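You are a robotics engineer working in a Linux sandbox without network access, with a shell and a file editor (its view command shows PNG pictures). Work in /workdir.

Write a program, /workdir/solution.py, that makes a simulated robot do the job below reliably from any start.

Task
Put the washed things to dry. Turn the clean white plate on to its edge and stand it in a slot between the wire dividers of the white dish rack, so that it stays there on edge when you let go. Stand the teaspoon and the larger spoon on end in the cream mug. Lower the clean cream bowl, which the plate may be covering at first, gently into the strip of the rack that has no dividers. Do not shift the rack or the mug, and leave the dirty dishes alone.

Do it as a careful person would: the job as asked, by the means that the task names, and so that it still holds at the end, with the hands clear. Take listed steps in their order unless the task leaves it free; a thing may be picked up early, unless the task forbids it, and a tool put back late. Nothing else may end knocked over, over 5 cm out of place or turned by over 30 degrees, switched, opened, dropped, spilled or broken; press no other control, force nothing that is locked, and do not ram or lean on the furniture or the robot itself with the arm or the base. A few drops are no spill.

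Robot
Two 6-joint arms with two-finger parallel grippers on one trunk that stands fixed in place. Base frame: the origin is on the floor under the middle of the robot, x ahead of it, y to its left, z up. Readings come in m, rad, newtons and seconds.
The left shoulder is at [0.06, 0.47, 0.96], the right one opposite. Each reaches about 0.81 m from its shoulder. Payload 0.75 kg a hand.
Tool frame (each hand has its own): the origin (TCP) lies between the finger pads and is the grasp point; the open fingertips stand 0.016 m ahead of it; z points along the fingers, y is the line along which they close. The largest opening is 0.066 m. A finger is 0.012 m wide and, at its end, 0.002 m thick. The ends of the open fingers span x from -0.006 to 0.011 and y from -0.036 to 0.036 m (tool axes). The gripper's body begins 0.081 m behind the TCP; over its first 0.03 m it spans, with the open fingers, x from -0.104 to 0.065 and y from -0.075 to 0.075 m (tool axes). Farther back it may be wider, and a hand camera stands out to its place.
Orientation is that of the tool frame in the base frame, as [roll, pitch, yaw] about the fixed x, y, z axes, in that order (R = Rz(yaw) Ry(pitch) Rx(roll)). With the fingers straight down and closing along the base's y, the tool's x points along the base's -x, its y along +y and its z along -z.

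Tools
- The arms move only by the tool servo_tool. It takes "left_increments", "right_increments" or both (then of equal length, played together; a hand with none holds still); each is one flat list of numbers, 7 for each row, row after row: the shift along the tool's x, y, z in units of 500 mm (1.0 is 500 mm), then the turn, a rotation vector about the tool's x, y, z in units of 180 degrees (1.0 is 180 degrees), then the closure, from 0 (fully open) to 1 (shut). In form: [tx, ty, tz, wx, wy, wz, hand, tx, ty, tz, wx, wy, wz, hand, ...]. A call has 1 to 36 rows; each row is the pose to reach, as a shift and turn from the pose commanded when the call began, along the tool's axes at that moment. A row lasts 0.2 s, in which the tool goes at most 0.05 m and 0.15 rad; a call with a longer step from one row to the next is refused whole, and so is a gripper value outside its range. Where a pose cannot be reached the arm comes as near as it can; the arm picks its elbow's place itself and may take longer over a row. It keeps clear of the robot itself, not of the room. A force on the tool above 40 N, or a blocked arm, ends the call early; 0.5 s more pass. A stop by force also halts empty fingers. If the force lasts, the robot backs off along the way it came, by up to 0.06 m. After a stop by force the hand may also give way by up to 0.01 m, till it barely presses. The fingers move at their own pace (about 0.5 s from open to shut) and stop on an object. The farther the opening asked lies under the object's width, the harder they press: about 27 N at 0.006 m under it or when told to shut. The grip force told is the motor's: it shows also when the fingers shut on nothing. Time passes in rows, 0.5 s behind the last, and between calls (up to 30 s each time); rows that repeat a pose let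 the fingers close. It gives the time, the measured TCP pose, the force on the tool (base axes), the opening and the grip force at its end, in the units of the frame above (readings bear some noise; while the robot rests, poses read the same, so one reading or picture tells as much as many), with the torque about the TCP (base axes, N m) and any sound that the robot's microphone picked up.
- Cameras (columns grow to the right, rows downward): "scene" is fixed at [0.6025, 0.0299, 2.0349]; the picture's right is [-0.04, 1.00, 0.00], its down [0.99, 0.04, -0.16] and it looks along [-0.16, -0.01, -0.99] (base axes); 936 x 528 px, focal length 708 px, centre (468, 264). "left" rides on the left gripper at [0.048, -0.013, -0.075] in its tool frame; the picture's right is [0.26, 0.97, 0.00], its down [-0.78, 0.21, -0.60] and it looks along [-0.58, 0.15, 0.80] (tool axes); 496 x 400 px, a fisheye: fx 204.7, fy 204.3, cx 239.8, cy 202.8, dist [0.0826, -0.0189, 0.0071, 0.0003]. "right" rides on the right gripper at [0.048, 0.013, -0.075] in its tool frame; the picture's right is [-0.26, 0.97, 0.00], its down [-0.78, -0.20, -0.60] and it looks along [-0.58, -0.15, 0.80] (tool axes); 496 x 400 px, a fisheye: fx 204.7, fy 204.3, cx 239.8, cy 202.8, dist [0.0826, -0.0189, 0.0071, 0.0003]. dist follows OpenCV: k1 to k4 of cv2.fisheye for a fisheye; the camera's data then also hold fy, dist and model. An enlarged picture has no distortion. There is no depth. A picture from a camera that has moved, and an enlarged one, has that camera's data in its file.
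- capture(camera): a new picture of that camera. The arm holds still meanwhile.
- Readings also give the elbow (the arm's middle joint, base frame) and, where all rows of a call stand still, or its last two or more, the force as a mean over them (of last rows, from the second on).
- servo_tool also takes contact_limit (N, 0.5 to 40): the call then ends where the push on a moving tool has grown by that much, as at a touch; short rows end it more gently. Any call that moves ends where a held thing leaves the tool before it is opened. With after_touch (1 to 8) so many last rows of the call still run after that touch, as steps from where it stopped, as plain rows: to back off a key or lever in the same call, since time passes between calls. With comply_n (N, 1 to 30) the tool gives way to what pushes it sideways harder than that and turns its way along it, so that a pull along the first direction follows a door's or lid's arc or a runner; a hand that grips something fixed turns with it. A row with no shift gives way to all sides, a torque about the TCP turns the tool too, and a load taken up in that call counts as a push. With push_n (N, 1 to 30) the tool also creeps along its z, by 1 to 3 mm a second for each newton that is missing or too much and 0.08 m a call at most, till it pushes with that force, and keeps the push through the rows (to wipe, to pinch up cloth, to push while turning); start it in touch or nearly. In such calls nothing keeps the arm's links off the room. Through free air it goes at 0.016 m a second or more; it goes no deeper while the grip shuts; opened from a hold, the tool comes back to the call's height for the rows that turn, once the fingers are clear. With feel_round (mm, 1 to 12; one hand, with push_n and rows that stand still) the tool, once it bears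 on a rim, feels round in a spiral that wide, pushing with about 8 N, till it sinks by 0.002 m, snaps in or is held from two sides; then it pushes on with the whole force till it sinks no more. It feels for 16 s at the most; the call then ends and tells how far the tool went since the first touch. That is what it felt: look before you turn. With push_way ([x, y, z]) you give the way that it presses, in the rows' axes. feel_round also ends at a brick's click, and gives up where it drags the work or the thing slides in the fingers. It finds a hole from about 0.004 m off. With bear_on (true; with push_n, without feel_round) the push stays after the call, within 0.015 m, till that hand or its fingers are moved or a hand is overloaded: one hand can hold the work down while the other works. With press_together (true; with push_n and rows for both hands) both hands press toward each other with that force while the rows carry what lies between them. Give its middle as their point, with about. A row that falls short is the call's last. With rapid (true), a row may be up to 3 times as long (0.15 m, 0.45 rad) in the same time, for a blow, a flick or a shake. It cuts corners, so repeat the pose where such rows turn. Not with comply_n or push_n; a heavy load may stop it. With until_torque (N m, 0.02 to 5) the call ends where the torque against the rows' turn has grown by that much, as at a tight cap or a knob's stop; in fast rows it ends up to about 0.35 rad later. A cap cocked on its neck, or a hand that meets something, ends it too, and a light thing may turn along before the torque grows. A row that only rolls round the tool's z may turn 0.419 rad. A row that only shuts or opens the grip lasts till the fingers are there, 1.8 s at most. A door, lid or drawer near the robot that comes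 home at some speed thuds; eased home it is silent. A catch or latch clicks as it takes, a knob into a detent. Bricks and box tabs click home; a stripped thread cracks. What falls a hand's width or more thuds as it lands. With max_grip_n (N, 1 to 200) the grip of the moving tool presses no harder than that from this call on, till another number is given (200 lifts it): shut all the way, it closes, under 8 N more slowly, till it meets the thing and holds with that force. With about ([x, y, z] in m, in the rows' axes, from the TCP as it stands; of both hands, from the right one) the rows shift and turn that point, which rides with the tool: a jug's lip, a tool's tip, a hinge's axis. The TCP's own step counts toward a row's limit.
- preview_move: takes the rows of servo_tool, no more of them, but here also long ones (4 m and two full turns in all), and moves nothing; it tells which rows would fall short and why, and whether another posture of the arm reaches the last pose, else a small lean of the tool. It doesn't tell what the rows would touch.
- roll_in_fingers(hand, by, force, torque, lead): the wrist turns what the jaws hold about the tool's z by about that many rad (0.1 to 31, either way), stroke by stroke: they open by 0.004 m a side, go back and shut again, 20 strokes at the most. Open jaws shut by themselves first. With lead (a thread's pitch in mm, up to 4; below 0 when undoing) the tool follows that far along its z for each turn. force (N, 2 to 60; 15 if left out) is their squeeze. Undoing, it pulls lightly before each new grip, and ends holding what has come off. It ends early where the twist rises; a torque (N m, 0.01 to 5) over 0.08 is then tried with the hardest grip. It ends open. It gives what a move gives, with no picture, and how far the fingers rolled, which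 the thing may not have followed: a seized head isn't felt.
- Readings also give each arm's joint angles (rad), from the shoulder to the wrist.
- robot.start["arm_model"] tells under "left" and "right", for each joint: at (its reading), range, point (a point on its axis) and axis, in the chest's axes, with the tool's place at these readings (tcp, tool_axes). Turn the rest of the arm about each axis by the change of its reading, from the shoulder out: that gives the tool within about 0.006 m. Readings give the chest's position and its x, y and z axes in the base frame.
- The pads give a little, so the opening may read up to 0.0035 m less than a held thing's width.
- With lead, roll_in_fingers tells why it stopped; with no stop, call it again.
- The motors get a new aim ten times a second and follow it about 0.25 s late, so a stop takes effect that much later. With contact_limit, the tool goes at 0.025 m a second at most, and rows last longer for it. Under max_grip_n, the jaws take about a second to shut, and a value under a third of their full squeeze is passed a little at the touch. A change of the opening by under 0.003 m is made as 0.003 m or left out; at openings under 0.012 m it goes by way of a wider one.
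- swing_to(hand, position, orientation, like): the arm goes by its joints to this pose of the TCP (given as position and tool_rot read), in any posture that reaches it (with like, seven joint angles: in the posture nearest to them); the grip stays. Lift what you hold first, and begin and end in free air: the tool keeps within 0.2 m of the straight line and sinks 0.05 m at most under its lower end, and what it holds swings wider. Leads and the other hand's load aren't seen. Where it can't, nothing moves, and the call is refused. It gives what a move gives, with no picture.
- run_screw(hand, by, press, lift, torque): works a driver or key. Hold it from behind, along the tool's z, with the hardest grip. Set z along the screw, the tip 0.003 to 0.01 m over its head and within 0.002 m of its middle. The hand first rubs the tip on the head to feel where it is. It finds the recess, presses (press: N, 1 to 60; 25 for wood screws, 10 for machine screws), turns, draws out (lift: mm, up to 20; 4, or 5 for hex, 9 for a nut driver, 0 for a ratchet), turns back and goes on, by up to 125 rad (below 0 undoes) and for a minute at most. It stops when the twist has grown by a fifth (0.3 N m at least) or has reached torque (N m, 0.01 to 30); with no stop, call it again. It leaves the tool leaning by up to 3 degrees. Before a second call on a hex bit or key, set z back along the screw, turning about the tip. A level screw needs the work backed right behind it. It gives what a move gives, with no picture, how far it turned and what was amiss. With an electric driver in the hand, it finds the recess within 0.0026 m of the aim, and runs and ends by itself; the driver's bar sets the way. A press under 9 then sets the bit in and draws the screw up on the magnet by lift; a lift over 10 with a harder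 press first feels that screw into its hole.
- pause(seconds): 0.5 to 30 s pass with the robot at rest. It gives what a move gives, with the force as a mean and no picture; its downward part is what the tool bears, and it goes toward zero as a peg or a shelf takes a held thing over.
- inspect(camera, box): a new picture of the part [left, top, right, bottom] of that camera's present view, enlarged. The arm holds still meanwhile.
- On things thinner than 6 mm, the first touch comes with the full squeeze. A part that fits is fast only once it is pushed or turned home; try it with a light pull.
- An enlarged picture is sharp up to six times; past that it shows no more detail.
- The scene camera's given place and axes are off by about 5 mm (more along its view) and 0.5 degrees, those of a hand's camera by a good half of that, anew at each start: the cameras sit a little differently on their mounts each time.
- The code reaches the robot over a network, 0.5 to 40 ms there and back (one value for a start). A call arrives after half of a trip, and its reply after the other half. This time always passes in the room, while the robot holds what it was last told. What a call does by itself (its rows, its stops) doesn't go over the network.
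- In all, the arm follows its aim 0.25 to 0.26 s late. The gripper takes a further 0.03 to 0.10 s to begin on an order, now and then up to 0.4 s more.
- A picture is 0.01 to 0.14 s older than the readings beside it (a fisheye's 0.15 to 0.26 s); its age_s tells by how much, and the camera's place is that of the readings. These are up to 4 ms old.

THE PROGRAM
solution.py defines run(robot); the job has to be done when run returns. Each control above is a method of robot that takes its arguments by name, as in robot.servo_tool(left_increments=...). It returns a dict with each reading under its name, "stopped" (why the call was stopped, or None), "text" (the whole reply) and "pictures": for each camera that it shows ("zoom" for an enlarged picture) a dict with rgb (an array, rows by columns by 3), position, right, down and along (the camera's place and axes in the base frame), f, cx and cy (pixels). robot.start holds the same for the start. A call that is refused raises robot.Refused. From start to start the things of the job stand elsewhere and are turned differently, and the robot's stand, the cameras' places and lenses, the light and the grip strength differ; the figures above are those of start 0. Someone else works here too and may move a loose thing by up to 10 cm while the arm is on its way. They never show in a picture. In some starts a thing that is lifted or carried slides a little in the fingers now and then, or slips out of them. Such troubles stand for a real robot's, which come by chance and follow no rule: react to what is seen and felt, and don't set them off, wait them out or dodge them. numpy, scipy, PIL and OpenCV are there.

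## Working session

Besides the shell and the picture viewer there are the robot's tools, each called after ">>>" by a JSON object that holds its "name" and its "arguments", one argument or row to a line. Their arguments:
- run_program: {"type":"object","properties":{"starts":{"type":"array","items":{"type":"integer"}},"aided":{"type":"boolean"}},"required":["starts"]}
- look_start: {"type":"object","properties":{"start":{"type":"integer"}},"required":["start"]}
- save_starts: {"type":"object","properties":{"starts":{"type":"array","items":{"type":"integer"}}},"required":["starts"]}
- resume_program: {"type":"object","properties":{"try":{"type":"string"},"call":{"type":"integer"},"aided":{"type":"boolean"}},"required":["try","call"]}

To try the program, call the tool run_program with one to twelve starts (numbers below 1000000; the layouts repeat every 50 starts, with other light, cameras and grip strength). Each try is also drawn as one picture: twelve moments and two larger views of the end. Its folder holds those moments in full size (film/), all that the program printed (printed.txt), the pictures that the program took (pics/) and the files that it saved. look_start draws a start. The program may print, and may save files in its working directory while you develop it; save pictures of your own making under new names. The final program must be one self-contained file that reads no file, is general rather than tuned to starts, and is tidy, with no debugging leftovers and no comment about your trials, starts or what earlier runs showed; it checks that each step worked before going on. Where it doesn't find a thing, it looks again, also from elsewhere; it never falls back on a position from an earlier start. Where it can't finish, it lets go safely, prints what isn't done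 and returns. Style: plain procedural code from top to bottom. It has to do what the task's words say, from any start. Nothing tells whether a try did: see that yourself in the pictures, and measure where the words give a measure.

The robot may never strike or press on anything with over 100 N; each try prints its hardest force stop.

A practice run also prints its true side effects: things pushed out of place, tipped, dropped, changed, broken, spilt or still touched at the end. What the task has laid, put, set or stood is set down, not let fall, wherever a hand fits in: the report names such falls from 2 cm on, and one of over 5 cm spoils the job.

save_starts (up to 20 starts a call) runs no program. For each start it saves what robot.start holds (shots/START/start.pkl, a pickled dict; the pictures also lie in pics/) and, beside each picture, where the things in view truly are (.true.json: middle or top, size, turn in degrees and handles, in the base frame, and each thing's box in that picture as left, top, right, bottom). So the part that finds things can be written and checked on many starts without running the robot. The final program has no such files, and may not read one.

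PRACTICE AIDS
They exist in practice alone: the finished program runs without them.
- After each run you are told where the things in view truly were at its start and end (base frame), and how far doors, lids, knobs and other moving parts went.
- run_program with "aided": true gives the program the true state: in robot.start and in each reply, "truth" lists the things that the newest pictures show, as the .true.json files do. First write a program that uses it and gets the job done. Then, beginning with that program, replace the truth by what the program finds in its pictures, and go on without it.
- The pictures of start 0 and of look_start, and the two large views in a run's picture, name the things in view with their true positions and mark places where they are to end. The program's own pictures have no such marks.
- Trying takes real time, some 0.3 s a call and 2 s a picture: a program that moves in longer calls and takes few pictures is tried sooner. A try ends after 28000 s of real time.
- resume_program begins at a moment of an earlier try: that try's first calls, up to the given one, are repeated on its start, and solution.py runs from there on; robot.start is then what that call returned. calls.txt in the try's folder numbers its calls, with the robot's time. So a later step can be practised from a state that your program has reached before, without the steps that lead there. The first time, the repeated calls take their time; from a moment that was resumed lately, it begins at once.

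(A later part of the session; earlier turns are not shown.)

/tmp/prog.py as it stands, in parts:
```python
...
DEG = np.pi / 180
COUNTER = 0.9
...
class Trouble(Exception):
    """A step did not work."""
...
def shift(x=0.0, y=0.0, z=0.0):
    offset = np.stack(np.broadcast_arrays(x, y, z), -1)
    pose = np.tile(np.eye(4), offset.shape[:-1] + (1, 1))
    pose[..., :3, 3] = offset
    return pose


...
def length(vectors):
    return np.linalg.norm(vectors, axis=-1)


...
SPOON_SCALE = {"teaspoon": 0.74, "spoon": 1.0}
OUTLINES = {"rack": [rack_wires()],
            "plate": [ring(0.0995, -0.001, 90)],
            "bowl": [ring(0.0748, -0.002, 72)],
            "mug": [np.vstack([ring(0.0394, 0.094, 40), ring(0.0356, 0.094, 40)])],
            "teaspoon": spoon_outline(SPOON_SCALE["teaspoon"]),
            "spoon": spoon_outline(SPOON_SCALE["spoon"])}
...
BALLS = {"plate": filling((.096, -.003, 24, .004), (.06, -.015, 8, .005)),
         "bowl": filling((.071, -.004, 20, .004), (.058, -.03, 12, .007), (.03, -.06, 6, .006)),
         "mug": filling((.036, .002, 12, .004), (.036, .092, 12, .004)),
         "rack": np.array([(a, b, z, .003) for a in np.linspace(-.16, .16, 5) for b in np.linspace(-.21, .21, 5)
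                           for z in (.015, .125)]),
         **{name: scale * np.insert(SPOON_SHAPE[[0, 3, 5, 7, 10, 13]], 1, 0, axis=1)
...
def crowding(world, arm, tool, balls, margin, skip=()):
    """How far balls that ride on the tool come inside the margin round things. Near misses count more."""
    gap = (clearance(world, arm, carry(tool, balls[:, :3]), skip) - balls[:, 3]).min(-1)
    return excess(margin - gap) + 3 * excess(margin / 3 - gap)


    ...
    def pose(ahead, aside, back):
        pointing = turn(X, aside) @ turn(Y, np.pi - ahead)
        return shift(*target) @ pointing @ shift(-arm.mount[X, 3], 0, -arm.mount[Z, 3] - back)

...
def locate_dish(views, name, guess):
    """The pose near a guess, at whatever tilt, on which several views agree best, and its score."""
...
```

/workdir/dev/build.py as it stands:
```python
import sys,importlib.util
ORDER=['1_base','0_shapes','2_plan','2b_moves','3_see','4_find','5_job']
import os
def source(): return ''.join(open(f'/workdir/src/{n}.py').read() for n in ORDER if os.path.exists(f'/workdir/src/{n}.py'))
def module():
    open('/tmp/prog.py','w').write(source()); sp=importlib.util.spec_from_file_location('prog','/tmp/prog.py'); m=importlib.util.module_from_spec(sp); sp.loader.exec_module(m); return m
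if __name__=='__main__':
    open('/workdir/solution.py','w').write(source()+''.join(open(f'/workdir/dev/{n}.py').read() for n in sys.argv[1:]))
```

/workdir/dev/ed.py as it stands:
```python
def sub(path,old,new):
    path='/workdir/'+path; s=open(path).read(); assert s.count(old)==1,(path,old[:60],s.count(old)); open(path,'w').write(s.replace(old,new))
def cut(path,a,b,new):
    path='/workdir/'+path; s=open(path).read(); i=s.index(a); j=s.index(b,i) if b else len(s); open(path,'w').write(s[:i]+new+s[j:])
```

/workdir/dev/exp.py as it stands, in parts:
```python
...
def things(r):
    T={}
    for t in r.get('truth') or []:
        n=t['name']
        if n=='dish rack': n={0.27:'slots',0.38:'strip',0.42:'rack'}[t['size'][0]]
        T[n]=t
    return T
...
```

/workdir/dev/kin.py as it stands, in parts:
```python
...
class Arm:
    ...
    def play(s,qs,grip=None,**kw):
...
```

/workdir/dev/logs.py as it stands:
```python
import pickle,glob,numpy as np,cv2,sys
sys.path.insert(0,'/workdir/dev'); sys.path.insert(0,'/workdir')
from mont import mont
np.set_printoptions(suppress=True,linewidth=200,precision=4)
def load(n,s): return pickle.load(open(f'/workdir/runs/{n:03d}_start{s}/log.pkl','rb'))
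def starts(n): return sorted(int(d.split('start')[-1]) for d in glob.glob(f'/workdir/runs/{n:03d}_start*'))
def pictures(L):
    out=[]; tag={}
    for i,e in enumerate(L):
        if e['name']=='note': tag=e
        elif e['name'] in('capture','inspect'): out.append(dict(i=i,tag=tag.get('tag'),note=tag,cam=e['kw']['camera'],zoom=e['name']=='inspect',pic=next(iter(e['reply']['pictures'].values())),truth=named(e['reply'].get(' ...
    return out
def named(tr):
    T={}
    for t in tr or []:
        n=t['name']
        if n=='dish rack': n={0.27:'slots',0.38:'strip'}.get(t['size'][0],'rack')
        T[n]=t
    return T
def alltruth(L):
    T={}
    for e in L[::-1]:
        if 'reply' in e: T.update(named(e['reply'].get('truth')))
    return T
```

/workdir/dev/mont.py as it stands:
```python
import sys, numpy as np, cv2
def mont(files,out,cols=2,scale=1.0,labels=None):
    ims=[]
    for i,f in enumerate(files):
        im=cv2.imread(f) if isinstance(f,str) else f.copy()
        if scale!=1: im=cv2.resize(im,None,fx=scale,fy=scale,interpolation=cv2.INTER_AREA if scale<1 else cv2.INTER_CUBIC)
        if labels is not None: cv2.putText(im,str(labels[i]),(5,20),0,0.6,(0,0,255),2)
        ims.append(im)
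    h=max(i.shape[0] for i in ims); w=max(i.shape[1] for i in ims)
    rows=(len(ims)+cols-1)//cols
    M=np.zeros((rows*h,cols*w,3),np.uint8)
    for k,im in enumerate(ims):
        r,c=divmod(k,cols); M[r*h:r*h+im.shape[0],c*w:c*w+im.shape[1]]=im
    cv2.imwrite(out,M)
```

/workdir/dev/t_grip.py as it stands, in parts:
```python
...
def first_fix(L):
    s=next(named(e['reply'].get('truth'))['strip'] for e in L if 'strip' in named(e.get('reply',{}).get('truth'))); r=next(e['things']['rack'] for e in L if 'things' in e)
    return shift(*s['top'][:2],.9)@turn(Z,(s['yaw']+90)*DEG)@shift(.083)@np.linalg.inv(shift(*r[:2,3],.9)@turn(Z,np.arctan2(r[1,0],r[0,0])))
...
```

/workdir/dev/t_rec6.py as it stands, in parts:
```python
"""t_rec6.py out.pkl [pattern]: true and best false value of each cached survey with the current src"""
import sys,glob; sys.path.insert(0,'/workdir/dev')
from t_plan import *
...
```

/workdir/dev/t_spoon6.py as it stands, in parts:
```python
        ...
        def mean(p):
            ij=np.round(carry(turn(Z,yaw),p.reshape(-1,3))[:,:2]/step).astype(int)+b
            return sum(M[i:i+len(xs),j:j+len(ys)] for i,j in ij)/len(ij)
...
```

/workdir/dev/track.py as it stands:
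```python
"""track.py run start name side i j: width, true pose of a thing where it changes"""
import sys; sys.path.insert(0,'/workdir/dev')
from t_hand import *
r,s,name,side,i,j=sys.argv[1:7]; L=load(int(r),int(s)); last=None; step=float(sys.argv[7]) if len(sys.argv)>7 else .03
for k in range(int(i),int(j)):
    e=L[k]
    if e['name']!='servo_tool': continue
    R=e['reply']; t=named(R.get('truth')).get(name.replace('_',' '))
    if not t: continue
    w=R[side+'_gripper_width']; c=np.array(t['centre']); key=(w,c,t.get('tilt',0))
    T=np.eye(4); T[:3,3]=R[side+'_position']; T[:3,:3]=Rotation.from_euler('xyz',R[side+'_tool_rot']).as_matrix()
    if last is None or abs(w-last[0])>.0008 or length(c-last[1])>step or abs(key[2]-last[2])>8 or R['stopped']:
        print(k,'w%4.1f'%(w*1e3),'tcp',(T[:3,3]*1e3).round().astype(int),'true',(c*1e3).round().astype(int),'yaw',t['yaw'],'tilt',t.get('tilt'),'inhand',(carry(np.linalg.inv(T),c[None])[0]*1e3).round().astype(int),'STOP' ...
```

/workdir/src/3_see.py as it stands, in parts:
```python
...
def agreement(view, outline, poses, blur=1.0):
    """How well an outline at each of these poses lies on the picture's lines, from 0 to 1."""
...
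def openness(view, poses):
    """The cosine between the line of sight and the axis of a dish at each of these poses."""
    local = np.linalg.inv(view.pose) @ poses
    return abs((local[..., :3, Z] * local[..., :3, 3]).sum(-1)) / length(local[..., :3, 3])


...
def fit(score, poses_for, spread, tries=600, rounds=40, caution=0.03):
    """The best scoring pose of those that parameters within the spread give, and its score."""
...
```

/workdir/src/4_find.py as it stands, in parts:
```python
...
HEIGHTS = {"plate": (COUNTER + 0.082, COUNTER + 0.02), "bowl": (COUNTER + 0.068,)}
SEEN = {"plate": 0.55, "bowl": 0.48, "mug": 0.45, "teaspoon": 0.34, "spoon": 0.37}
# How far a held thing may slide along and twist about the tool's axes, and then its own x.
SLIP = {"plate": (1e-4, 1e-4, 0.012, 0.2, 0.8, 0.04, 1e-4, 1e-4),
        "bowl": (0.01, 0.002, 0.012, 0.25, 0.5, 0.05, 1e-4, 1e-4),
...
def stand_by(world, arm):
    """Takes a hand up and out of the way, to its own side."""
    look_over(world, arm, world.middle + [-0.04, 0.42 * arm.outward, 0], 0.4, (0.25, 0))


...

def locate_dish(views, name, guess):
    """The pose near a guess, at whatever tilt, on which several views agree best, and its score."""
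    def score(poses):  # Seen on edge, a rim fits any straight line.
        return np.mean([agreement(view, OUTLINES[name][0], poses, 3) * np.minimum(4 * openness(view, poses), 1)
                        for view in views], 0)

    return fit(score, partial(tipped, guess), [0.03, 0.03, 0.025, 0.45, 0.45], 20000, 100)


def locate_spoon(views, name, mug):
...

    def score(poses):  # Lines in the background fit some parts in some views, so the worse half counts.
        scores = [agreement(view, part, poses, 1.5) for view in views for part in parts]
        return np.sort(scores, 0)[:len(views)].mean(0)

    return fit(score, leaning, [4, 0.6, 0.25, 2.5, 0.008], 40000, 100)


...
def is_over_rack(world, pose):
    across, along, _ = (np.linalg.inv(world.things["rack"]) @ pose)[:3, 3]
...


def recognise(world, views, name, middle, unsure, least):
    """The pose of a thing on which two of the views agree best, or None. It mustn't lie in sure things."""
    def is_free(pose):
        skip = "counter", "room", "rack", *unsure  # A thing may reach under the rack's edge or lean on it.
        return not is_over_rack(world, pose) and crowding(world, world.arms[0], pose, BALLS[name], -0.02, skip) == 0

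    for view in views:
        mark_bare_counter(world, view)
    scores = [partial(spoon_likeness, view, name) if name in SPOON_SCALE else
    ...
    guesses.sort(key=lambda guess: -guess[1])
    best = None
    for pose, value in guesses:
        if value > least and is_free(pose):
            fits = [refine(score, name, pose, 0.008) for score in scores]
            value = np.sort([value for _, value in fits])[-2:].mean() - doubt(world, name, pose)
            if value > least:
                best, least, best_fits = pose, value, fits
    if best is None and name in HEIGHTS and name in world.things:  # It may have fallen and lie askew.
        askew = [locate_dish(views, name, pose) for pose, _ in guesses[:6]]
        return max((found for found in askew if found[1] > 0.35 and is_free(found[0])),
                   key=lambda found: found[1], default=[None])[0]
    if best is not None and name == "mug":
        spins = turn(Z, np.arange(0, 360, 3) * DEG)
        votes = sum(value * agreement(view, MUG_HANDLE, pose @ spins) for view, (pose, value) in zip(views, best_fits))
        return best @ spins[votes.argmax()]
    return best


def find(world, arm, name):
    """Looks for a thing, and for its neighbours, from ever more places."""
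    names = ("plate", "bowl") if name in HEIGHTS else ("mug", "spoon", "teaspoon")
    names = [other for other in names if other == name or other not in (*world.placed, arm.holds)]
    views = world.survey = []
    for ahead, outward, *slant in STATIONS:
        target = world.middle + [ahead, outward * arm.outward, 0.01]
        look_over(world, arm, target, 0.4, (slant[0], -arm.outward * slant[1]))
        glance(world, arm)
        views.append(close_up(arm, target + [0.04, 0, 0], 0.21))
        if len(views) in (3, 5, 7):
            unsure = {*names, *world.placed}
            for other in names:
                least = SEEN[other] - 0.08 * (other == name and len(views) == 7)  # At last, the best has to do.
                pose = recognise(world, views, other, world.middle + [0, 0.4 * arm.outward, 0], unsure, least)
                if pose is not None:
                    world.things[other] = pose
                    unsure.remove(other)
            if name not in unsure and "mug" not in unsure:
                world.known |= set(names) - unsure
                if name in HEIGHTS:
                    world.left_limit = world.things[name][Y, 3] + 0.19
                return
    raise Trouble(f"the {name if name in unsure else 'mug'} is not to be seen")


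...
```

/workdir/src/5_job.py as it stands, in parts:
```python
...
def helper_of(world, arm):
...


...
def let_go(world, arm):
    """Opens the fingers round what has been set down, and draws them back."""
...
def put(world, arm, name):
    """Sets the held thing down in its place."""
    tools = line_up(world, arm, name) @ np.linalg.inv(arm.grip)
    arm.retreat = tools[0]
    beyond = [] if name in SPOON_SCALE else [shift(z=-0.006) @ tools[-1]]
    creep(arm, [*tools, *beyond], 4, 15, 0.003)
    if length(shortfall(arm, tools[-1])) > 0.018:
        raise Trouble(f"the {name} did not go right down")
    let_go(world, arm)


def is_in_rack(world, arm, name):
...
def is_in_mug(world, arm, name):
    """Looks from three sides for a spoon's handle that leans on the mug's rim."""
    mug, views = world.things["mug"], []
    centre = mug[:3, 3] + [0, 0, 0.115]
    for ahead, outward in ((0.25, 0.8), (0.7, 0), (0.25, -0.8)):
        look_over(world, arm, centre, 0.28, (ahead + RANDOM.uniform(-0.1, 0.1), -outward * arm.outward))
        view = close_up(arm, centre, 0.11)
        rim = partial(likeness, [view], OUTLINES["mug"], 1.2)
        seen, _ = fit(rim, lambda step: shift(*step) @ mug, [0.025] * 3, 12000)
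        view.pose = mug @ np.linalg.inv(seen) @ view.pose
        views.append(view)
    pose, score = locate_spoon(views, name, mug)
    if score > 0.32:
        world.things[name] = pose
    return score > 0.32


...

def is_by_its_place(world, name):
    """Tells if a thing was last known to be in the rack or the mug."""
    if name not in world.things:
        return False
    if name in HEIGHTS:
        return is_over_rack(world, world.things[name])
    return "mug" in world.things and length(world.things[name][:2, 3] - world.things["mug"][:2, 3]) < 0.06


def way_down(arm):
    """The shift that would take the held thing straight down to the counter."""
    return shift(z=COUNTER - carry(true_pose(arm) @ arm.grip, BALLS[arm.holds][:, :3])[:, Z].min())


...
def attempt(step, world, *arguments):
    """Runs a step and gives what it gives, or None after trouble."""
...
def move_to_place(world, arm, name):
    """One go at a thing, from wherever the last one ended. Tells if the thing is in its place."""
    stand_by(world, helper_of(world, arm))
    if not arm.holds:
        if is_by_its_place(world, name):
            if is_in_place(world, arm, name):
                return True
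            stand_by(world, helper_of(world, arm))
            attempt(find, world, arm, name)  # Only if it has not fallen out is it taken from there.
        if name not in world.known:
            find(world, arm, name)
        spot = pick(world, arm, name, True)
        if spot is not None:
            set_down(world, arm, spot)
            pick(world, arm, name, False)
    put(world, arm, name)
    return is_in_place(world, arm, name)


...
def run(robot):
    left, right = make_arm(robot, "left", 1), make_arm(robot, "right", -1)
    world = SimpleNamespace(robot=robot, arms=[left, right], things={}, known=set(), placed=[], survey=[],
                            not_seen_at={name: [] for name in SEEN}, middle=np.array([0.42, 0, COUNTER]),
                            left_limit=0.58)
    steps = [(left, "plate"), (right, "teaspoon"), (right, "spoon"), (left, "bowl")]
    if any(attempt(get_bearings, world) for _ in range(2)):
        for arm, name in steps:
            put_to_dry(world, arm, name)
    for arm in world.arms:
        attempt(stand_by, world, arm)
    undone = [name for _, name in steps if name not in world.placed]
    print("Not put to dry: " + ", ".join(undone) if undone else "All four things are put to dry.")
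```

```bash
cd /workdir; cp -r src src_old8; cat > /tmp/e1.py <<'E'
import sys; sys.path.insert(0,'/workdir/dev')
from ed import *
sub('src/4_find.py','''    def score(poses):  # Lines in the background fit some parts in some views, so the worse half counts.
        scores = [agreement(view, part, poses, 1.5) for view in views for part in parts]
        return np.sort(scores, 0)[:len(views)].mean(0)

    return fit(score, leaning, [4, 0.6, 0.25, 2.5, 0.008], 40000, 100)
''','''    def scores_in(view, poses):  # The views do not quite agree, so each has some play.
        plays = np.vstack([np.zeros(3), 0.002 * view.pose[:3, :2].T, -0.002 * view.pose[:3, :2].T])
        scores = np.array([[agreement(view, part, shift(*play) @ poses, 1.5) for part in parts] for play in plays])
        return np.take_along_axis(scores, scores.sum(1).argmax(0)[None, None], 0)[0]

    def score(poses):  # Lines in the background fit some parts in some views, so the worse half counts.
        return np.sort(np.vstack([scores_in(view, poses) for view in views]), 0)[:len(views)].mean(0)

    return fit(score, leaning, [4, 0.6, 0.25, 2.5, 0.008], 20000, 100)
''')
sub('src/4_find.py','''SEEN = {"plate": 0.55, "bowl": 0.48, "mug": 0.45, "teaspoon": 0.34, "spoon": 0.37}
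''','''SEEN = {"plate": 0.55, "bowl": 0.48, "mug": 0.45, "teaspoon": 0.34, "spoon": 0.37}
SEEN_IN_MUG = {"teaspoon": 0.28, "spoon": 0.34}
''')
sub('src/5_job.py','''    if score > 0.32:
        world.things[name] = pose
    return score > 0.32
''','''    if score > SEEN_IN_MUG[name]:
        world.things[name] = pose
    return score > SEEN_IN_MUG[name]
''')
sub('src/5_job.py','''def is_by_its_place(world, name):
    """Tells if a thing was last known to be in the rack or the mug."""
    if name not in world.things:
        return False
    if name in HEIGHTS:
        return is_over_rack(world, world.things[name])
    return "mug" in world.things and length(world.things[name][:2, 3] - world.things["mug"][:2, 3]) < 0.06


''','')
sub('src/4_find.py','''def recognise(world''','''def is_by_its_place(world, name):
    """Tells if a thing was last known to be in the rack or the mug."""
    if name not in world.things or name == "mug":
        return False
    if name in HEIGHTS:
        return is_over_rack(world, world.things[name])
    return "mug" in world.things and length(world.things[name][:2, 3] - world.things["mug"][:2, 3]) < 0.06


def recognise(world''')
sub('src/4_find.py','''    views = world.survey = []
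''','''    leeway = 0 if is_by_its_place(world, name) else 0.08  # If it must lie here, the best match has to do at last.
    views = world.survey = []
''')
sub('src/4_find.py','''                least = SEEN[other] - 0.08 * (other == name and len(views) == 7)  # At last, the best has to do.
''','''                least = SEEN[other] - leeway * (other == name and len(views) == 7)
''')
sub('src/5_job.py','''            stand_by(world, helper_of(world, arm))
            attempt(find, world, arm, name)  # Only if it has not fallen out is it taken from there.
''','''            stand_by(world, helper_of(world, arm))
            if name in world.known:  # It seems to sit askew there, but it may as well have fallen out.
                attempt(find, world, arm, name)
''')
sub('src/4_find.py','''        skip = "counter", "room", "rack", *unsure  # A thing may reach under the rack's edge or lean on it.
        return not is_over_rack(world, pose) and crowding(world, world.arms[0], pose, BALLS[name], -0.02, skip) == 0
''','''        spoons = [world.things[other] for other in set(SPOON_SCALE) & set(world.things) - unsure]
        if is_over_rack(world, pose) or any(length(pose[:3, 3] - spoon[:3, 3]) < 0.03 for spoon in spoons):
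            return False
        skip = "counter", "room", "rack", *unsure  # A thing may reach under the rack's edge or lean on it.
        return crowding(world, world.arms[0], pose, BALLS[name], -0.02, skip) == 0
''')
E
python3 /tmp/e1.py; cat runs/040_start45/printed.txt; sed -n 395,420p runs/040_start45/calls.txt | cut -c1-200
```

```text
Trouble: the left arm found no clear route
Trouble: the left arm found no clear route
Trouble: the left arm found no clear route
Trouble: the left arm found no clear route
Trouble: the left arm stopped in row 17 (left hand): the held thing left the tool; the commanded pose is now the measured one
Trouble: the bowl did not go right down
Trouble: the bowl did not go right down
Trouble: the left arm has no room where it is to go
Trouble: the left arm stopped in row 1 (left hand): the force on the tool passed its limit at 40 N (the readings are from after the stop); the commanded pose is now the measured one
Trouble: the bowl is not to be seen
All four things are put to dry.
395 559.7 s servo_tool
396 560.4 s servo_tool
397 561.2 s servo_tool
398 561.9 s servo_tool
399 563.0 s servo_tool
400 574.6 s servo_tool
401 575.9 s servo_tool
402 576.9 s servo_tool
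403 581.1 s servo_tool
404 583.5 s servo_tool
405 584.5 s servo_tool
406 584.5 s inspect
407 589.3 s inspect
408 592.8 s servo_tool
409 592.8 s capture
410 597.2 s servo_tool
411 597.2 s capture
412 597.6 s inspect
413 597.6 s inspect
414 601.9 s servo_tool
415 605.7 s servo_tool
416 605.7 s capture
417 606.1 s inspect
418 610.4 s servo_tool
419 612.1 s servo_tool
420 612.1 s capture
```

```bash
cd /workdir; cat > /tmp/e2.py <<'E'
import sys; sys.path.insert(0,'/workdir/dev')
from ed import *
sub('src/4_find.py','''def is_by_its_place(world, name):
    """Tells if a thing was last known to be in the rack or the mug."""
    if name not in world.things or name == "mug":
        return False
    if name in HEIGHTS:
        return is_over_rack(world, world.things[name])
    return "mug" in world.things and length(world.things[name][:2, 3] - world.things["mug"][:2, 3]) < 0.06


''','')
sub('src/5_job.py','''def way_down(arm):''','''def is_by_its_place(world, name):
    """Tells if a thing was last known to be in the rack or the mug."""
    if name not in world.things:
        return False
    if name in HEIGHTS:
        return is_over_rack(world, world.things[name])
    return "mug" in world.things and length(world.things[name][:2, 3] - world.things["mug"][:2, 3]) < 0.06


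def way_down(arm):''')
sub('src/4_find.py','''    leeway = 0 if is_by_its_place(world, name) else 0.08  # If it must lie here, the best match has to do at last.
''','''    leeway = 0 if name in world.put_in else 0.08  # If it must lie here, the best match has to do at last.
''')
sub('src/5_job.py','''        raise Trouble(f"the {name} did not go right down")
    let_go(world, arm)
''','''        raise Trouble(f"the {name} did not go right down")
    world.put_in.add(name)
    let_go(world, arm)
''')
sub('src/5_job.py','''    world = SimpleNamespace(robot=robot, arms=[left, right], things={}, known=set(), placed=[], survey=[],
                            not_seen_at={name: [] for name in SEEN}, middle=np.array([0.42, 0, COUNTER]),
                            left_limit=0.58)''','''    world = SimpleNamespace(robot=robot, arms=[left, right], things={}, known=set(), put_in=set(), placed=[],
                            survey=[], not_seen_at={name: [] for name in SEEN},
                            middle=np.array([0.42, 0, COUNTER]), left_limit=0.58)''')
sub('dev/x_resume.py','known=set(), placed=[]','known=set(), put_in=set(), placed=[]')
E
python3 /tmp/e2.py; ls runs/040_start45/pics | sed -n 1,400p | awk 'NR%1==0' | grep -c png; ls runs/040_start45/pics | grep png | awk -F_ '$1>=0' | tr '\n' ' ' | cut -c1-1500; cat runs/040_start45/pics/$(ls runs/040_start45/pics | grep json | tail -1) | head -c 600
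```

```text
200
000_left.png 000_right.png 000_scene.png 001_zoom.png 002_zoom.png 005_left.png 012_right.png 017_left.png 018_zoom.png 022_left.png 023_zoom.png 027_left.png 028_zoom.png 034_left.png 037_left.png 080_right.png 081_left.png 082_zoom.png 083_zoom.png 085_zoom.png 086_zoom.png 087_left.png 145_zoom.png 146_zoom.png 149_left.png 151_right.png 152_zoom.png 153_zoom.png 158_right.png 159_zoom.png 162_right.png 163_zoom.png 167_right.png 168_zoom.png 172_right.png 175_right.png 210_right.png 217_left.png 218_right.png 219_zoom.png 220_zoom.png 222_zoom.png 223_zoom.png 224_zoom.png 276_zoom.png 280_zoom.png 282_zoom.png 289_right.png 292_right.png 329_right.png 334_left.png 335_right.png 336_zoom.png 337_zoom.png 339_zoom.png 340_zoom.png 341_zoom.png 391_zoom.png 394_zoom.png 396_zoom.png 402_left.png 403_zoom.png 406_left.png 407_zoom.png 410_left.png 411_zoom.png 415_left.png 418_left.png 447_zoom.png 448_zoom.png 450_left.png 452_right.png 453_zoom.png 454_zoom.png 458_left.png 459_zoom.png 462_left.png 463_zoom.png 466_left.png 467_zoom.png 470_left.png 473_left.png 476_left.png 504_right.png 505_left.png 506_zoom.png 507_zoom.png 509_zoom.png 510_zoom.png 511_zoom.png 516_right.png 517_left.png 518_zoom.png 519_zoom.png 521_zoom.png 522_zoom.png 523_zoom.png 530_right.png 531_left.png 532_zoom.png 533_zoom.png 535_zoom.png 536_zoom.png 537_zoom.png 589_right.png 590_left.png 591_zoom.png 592_zoom.png 594_zoom.png 595_zoom.png 596_zoom.png 602_right.png 603_left.png 604_zoom.
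{"position": [0.1889, -0.4699, 1.2899], "right": [0.2637, 0.5241, 0.8098], "down": [0.5972, -0.748, 0.2897], "along": [0.7575, 0.4073, -0.5102], "f": 633.7, "cx": 246.9, "cy": 799.8, "age_s": 0.198}
```

```bash
cd /workdir; cat > dev/t_tilt.py <<'E'
"""t_tilt.py runs: free-tilt fits on the logged left-hand surveys"""
import sys,os; sys.path.insert(0,'/workdir/dev')
from t_rec5 import *
def one(a):
    r,s=a; out=[]
    try: L=load(r,s); fix=first_fix(L)
    except Exception: return out
    G=[]; last=-99
    for p in views(L):
        if p['cam']=='left' and p['zoom'] and p['tag'].startswith('find<'):
            if p['i']-last>9 or len(G[-1])==7: G.append([])
            G[-1].append(p); last=p['i']
    for g in G:
        th=dict(g[-1]['note']['things'])
        if 'bowl' not in th: continue
        T={}
        for e in L[:g[-1]['i']+1]: T.update(named(e.get('reply',{}).get('truth')))
        t=T.get('cereal bowl'); V=[p['view'] for p in g]
        if not t: continue
        P=np.linalg.inv(fix)@shift(*t['centre'][:2],.968)
        F,v=S.locate_dish(V,'bowl',P)
        def score(poses): return np.mean([agreement(view,OUTLINES['bowl'][0],poses,3)*np.minimum(4*openness(view,poses),1) for view in V],0)
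        lv=fit(score,lambda st:shift(*st)@P,[.03,.03,.003],3000)[1]
        out.append((round(np.arccos(min(1,F[2,2]))/DEG),'%d:%d#%d n%d'%(r,s,g[0]['i'],len(V)),t.get('tilt'),round(float(v),2),round(float(lv),2),round(F[2,3],3)))
    return out
if __name__=='__main__':
    from multiprocessing import Pool
    A=[(r,s) for r in eval(sys.argv[1]) for s in starts(r)]
    R=sorted(sum(Pool(2).map(one,A,1),[]),key=lambda x:-x[0]); print(len(R),'median tilt',R[len(R)//2][0],'median score',np.median([r[3] for r in R]))
    for r in R[:14]: print(r)
E
time OMP_NUM_THREADS=1 python3 dev/t_tilt.py "range(34,42)"; echo "bowl@0.44,0.25,0.97" > dev/resume.txt; python3 dev/build.py diag x_resume
```

```text
51 median tilt 3 median score 0.56
(6, '34:104#476 n3', 0, 0.49, 0.44, np.float64(0.966))
(6, '38:120#423 n3', 0, 0.49, 0.46, np.float64(0.966))
(6, '39:131#452 n3', 0, 0.53, 0.47, np.float64(0.956))
(5, '34:102#587 n3', 0, 0.55, 0.52, np.float64(0.966))
(5, '36:107#417 n3', 0, 0.5, 0.42, np.float64(0.952))
(5, '36:108#500 n3', 0, 0.56, 0.53, np.float64(0.967))
(5, '38:127#449 n3', 0, 0.57, 0.5, np.float64(0.962))
(5, '39:133#498 n3', 0, 0.58, 0.56, np.float64(0.963))
(5, '39:138#461 n3', 0, 0.59, 0.53, np.float64(0.957))
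(5, '41:95#1623 n3', 0, 0.45, 0.42, np.float64(0.958))
(4, '34:103#715 n3', 0, 0.52, 0.48, np.float64(0.964))
(4, '36:106#671 n3', 0, 0.57, 0.54, np.float64(0.969))
(4, '36:113#446 n3', 0, 0.56, 0.53, np.float64(0.963))
(4, '36:116#420 n3', 0, 0.57, 0.49, np.float64(0.954))
real	0m14.818s
user	0m21.944s
sys	0m5.441s
```

View /workdir/runs/040_start45/pics/459_zoom.png

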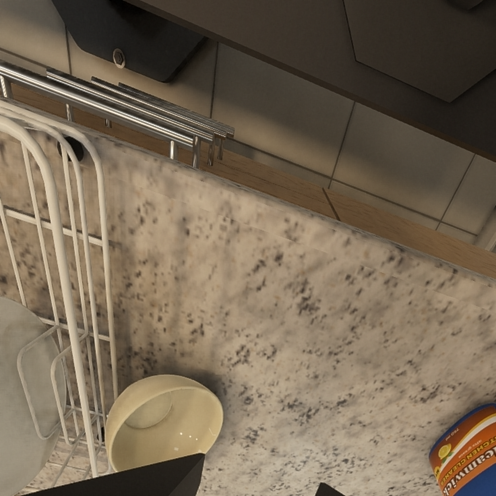

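```bash
cd /workdir; cat > /tmp/e3.py <<'E'
import sys; sys.path.insert(0,'/workdir/dev')
from ed import *
sub('src/4_find.py','''    if best is None and name in HEIGHTS and name in world.things:  # It may have fallen and lie askew.
        askew = [locate_dish(views, name, pose) for pose, _ in guesses[:6]]
        return max((found for found in askew if found[1] > 0.35 and is_free(found[0])),
                   key=lambda found: found[1], default=[None])[0]
''','''    if name in HEIGHTS and name in world.things:  # It may have fallen and lie askew.
        askew = [locate_dish(views, name, pose, 0.9) for pose, _ in guesses[:6]]
        askew = [(pose, value) for pose, value in askew if value > 0.35 and is_free(pose)]
        pose, _ = max(askew, key=lambda found: found[1], default=(best, 0))
        return pose if best is None or pose[Z, Z] < np.cos(12 * DEG) else best
''')
sub('src/4_find.py','''def locate_dish(views, name, guess):
    """The pose near a guess, at whatever tilt, on which several views agree best, and its score."""''','''def locate_dish(views, name, guess, tilt=0.45):
    """The pose near a guess, tilted or not, on which several views agree best, and its score."""''')
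sub('src/4_find.py','[0.03, 0.03, 0.025, 0.45, 0.45], 20000, 100)','[0.03, 0.03, 0.025, tilt, tilt], 20000, 100)')
E
python3 /tmp/e3.py; python3 dev/build.py diag x_resume
```

```text
(no output)
```

>>> {"name": "resume_program", "arguments": {
  "try": "040_start45",
  "call": 405,
  "aided": true
}}

```text
start 45: the program ran to its end; ended at 776 s after 145 calls; force stops 0; side effects: none; picture: runs/043_start45/film.png
truly, at the start (base frame, m): side plate middle [0.46, 0.43, 0.972], turned -90.0 degrees; dish rack top [0.448, 0.09, 0.924], turned -90.0 degrees; teaspoon middle [0.361, -0.402, 0.907], turned -72.0 degrees; drying mug top [0.48, -0.25, 0.907], turned -90.0 degrees; spoon middle [0.309, -0.295, 0.909], turned -180.0 degrees; cereal bowl middle [0.46, 0.43, 0.934], turned -90.0 degrees; dish rack top [0.317, 0.05, 0.924], turned -90.0 degrees; dish rack middle [0.4, 0.05, 0.963], turned -90.0 degrees; dish cloth middle [0.39, -0.697, 0.904], its own corners [[0.253, -0.58, 0.903], [0.267, -0.831, 0.904], [0.526, -0.817, 0.905], [0.509, -0.561, 0.903]], 100% lying open; mug middle [0.48, -0.268, 0.947], turned -90.0 degrees; front ring knob middle [0.613, -0.309, 0.913], turned to 0.0 degrees (shut 0.0, open 270.0)
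truly, at the end (base frame, m): side plate middle [0.44, 0.159, 1.02], turned -9.0 degrees; dish rack top [0.45, 0.081, 0.924], turned -91.0 degrees; teaspoon middle [0.481, -0.225, 0.973], turned -109.0 degrees; drying mug top [0.48, -0.25, 0.907], turned -90.0 degrees; spoon middle [0.46, -0.23, 0.984], turned -63.0 degrees; cereal bowl middle [0.323, -0.076, 0.958], turned 125.0 degrees; dish rack top [0.318, 0.044, 0.924], turned -91.0 degrees; spray bottle trigger middle [0.364, 0.711, 1.125], turned to -0.0 degrees (shut 0.0, open 20.0); mug middle [0.48, -0.268, 0.947], turned -90.0 degrees; spray bottle middle [0.4, 0.705, 1.035], turned -10.0 degrees; front ring knob middle [0.613, -0.309, 0.913], turned to 0.0 degrees (shut 0.0, open 270.0)
truly, parts that move: front ring knob turns from 0 (shut) to 270 (open) degrees: 0 at the start, 0 to 0 on the way, 0 at the end; spray bottle trigger turns from 0 (shut) to 20 (open) degrees: -0 at the start, -0 to -0 on the way, -0 at the end; back ring knob turns from 0 (shut) to 270 (open) degrees: 0 at the start, 0 to 0 on the way, 0 at the end; kitchen scale tare button slides from 0 (shut) to 2 (open) mm: -0 at the start, -0 to -0 on the way, -0 at the end; top drawer slides from 0 (shut) to 475 (open) mm: 0 at the start, 0 to 0 on the way, 0 at the end; kettle switch turns from 0 (shut) to 14 (open) degrees: 0 at the start, 0 to 0 on the way, 0 at the end; second drawer slides from 0 (shut) to 475 (open) mm: 0 at the start, 0 to 0 on the way, 0 at the end; dishwasher program dial turns from 0 (shut) to 240 (open) degrees: 0 at the start, 0 to 0 on the way, 0 at the end
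```

```bash
cd /workdir; cat runs/043_start45/out.txt | cut -c1-170; python3 dev/track.py 043 45 2>&1 | tail -20
```

```text
7 rack 0.69 [0.407 0.04  0.9  ] [0. 0.]
11   glance l orient 0.73 6mm 2.7deg
16   glance r orient 0.63 17mm 1.5deg
21   glance l find 0.53 4mm 0.6deg
27   glance l find 0.40
33   glance l find 0.32
35  recognise bowl 3 best 0.29 other 0.25 [0.478 0.315 0.964] tilt 38 err [  4  -3 -11] askew 0.58
35 choose 0.002 [ 0.39  0.3  -0.3   0.   -0.96 -0.43 -2.01  0.    0.    0.  ]
39   glance l pick 0.29
39  sight bowl 0.56 True [-1. -1. -3.] 0deg err [  3  -4 -14]
43  sight bowl 0.44 True [-0.  1. -4.] 0deg err [  2  -4 -17]
55  short pick [1. 1. 0.] w 0.036
67 choose 0.001 [-0.2  -2.01  0.    0.    0.  ]
75   glance r watch 0.42 11mm 1.5deg
77   glance l line_up 0.63 7mm 1.6deg
87  grip bowl 0.39 [-8. -1.  0.] [ 4. 11. -0.] hand [-2.  5.  3.] err [ 6 -2 -7]
87 choose 0.004 [-0.14 -1.88  0.    0.    0.  ]
134  short put [-1.  3.  6.] w 0.0091
150 rack 0.62 [0.409 0.035 0.9  ] [0. 0.]
154   glance l watch 0.68 9mm 1.7deg
158   glance r watch 0.39
162 IN PLACE bowl 0.51 err [-1 10  3] true [0.323, -0.076, 0.958] 0
placed ['plate', 'teaspoon', 'bowl']
cpu 28 calls 166
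Traceback (most recent call last):
  File "/workdir/dev/track.py", line 4, in <module>
    r,s,name,side,i,j=sys.argv[1:7]; L=load(int(r),int(s)); last=None; step=float(sys.argv[7]) if len(sys.argv)>7 else .03
    ^^^^^^^^^^^^^^^^^
ValueError: not enough values to unpack (expected 6, got 2)
```

```bash
cd /workdir; cat dev/shifts.py | head -20; OMP_NUM_THREADS=1 python3 - <<'E'
import sys; sys.path.insert(0,'/workdir/dev')
from logs import *
L=load(43,45); last=None
for i,e in enumerate(L):
    T=named(e.get('reply',{}).get('truth'))
    if 'strip' in T:
        k=(T['strip']['top'],T['strip']['yaw'])
        if k!=last: print(i,k)
        last=k
E
```

```text
"""shifts.py runs: rack shift by phase"""
import sys; sys.path.insert(0,'/workdir/dev')
import logs,numpy as np
for r in map(int,sys.argv[1:]):
  for s in logs.starts(r):
    L=logs.load(r,s); last=None; ph='start'; D={}
    for i,e in enumerate(L):
        if 'held' in e: ph=e['held'][0]
        elif e['name']=='servo_tool' and ph in('plate','bowl','spoon','teaspoon'): ph='after '+ph
        t=logs.named(e.get('reply',{}).get('truth')).get('strip')
        if t:
            p=np.array(t['top'][:2])*1000
            if last is not None: D[ph]=D.get(ph,0)+p-last
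            last=p
    print(s,{k:v.round().astype(int).tolist() for k,v in D.items() if np.abs(v).max()>1.5},end='; ')
0 ([0.317, 0.047, 0.924], -90.0)
59 ([0.317, 0.046, 0.924], -90.0)
60 ([0.317, 0.045, 0.924], -91.0)
61 ([0.318, 0.045, 0.924], -91.0)
62 ([0.318, 0.044, 0.924], -91.0)
```

```bash
cd /workdir
python3 dev/build.py diag; python3 -c "import ast;ast.parse(open('solution.py').read())"; awk 'length>120' src/*.py
```

```text
(no output)
```

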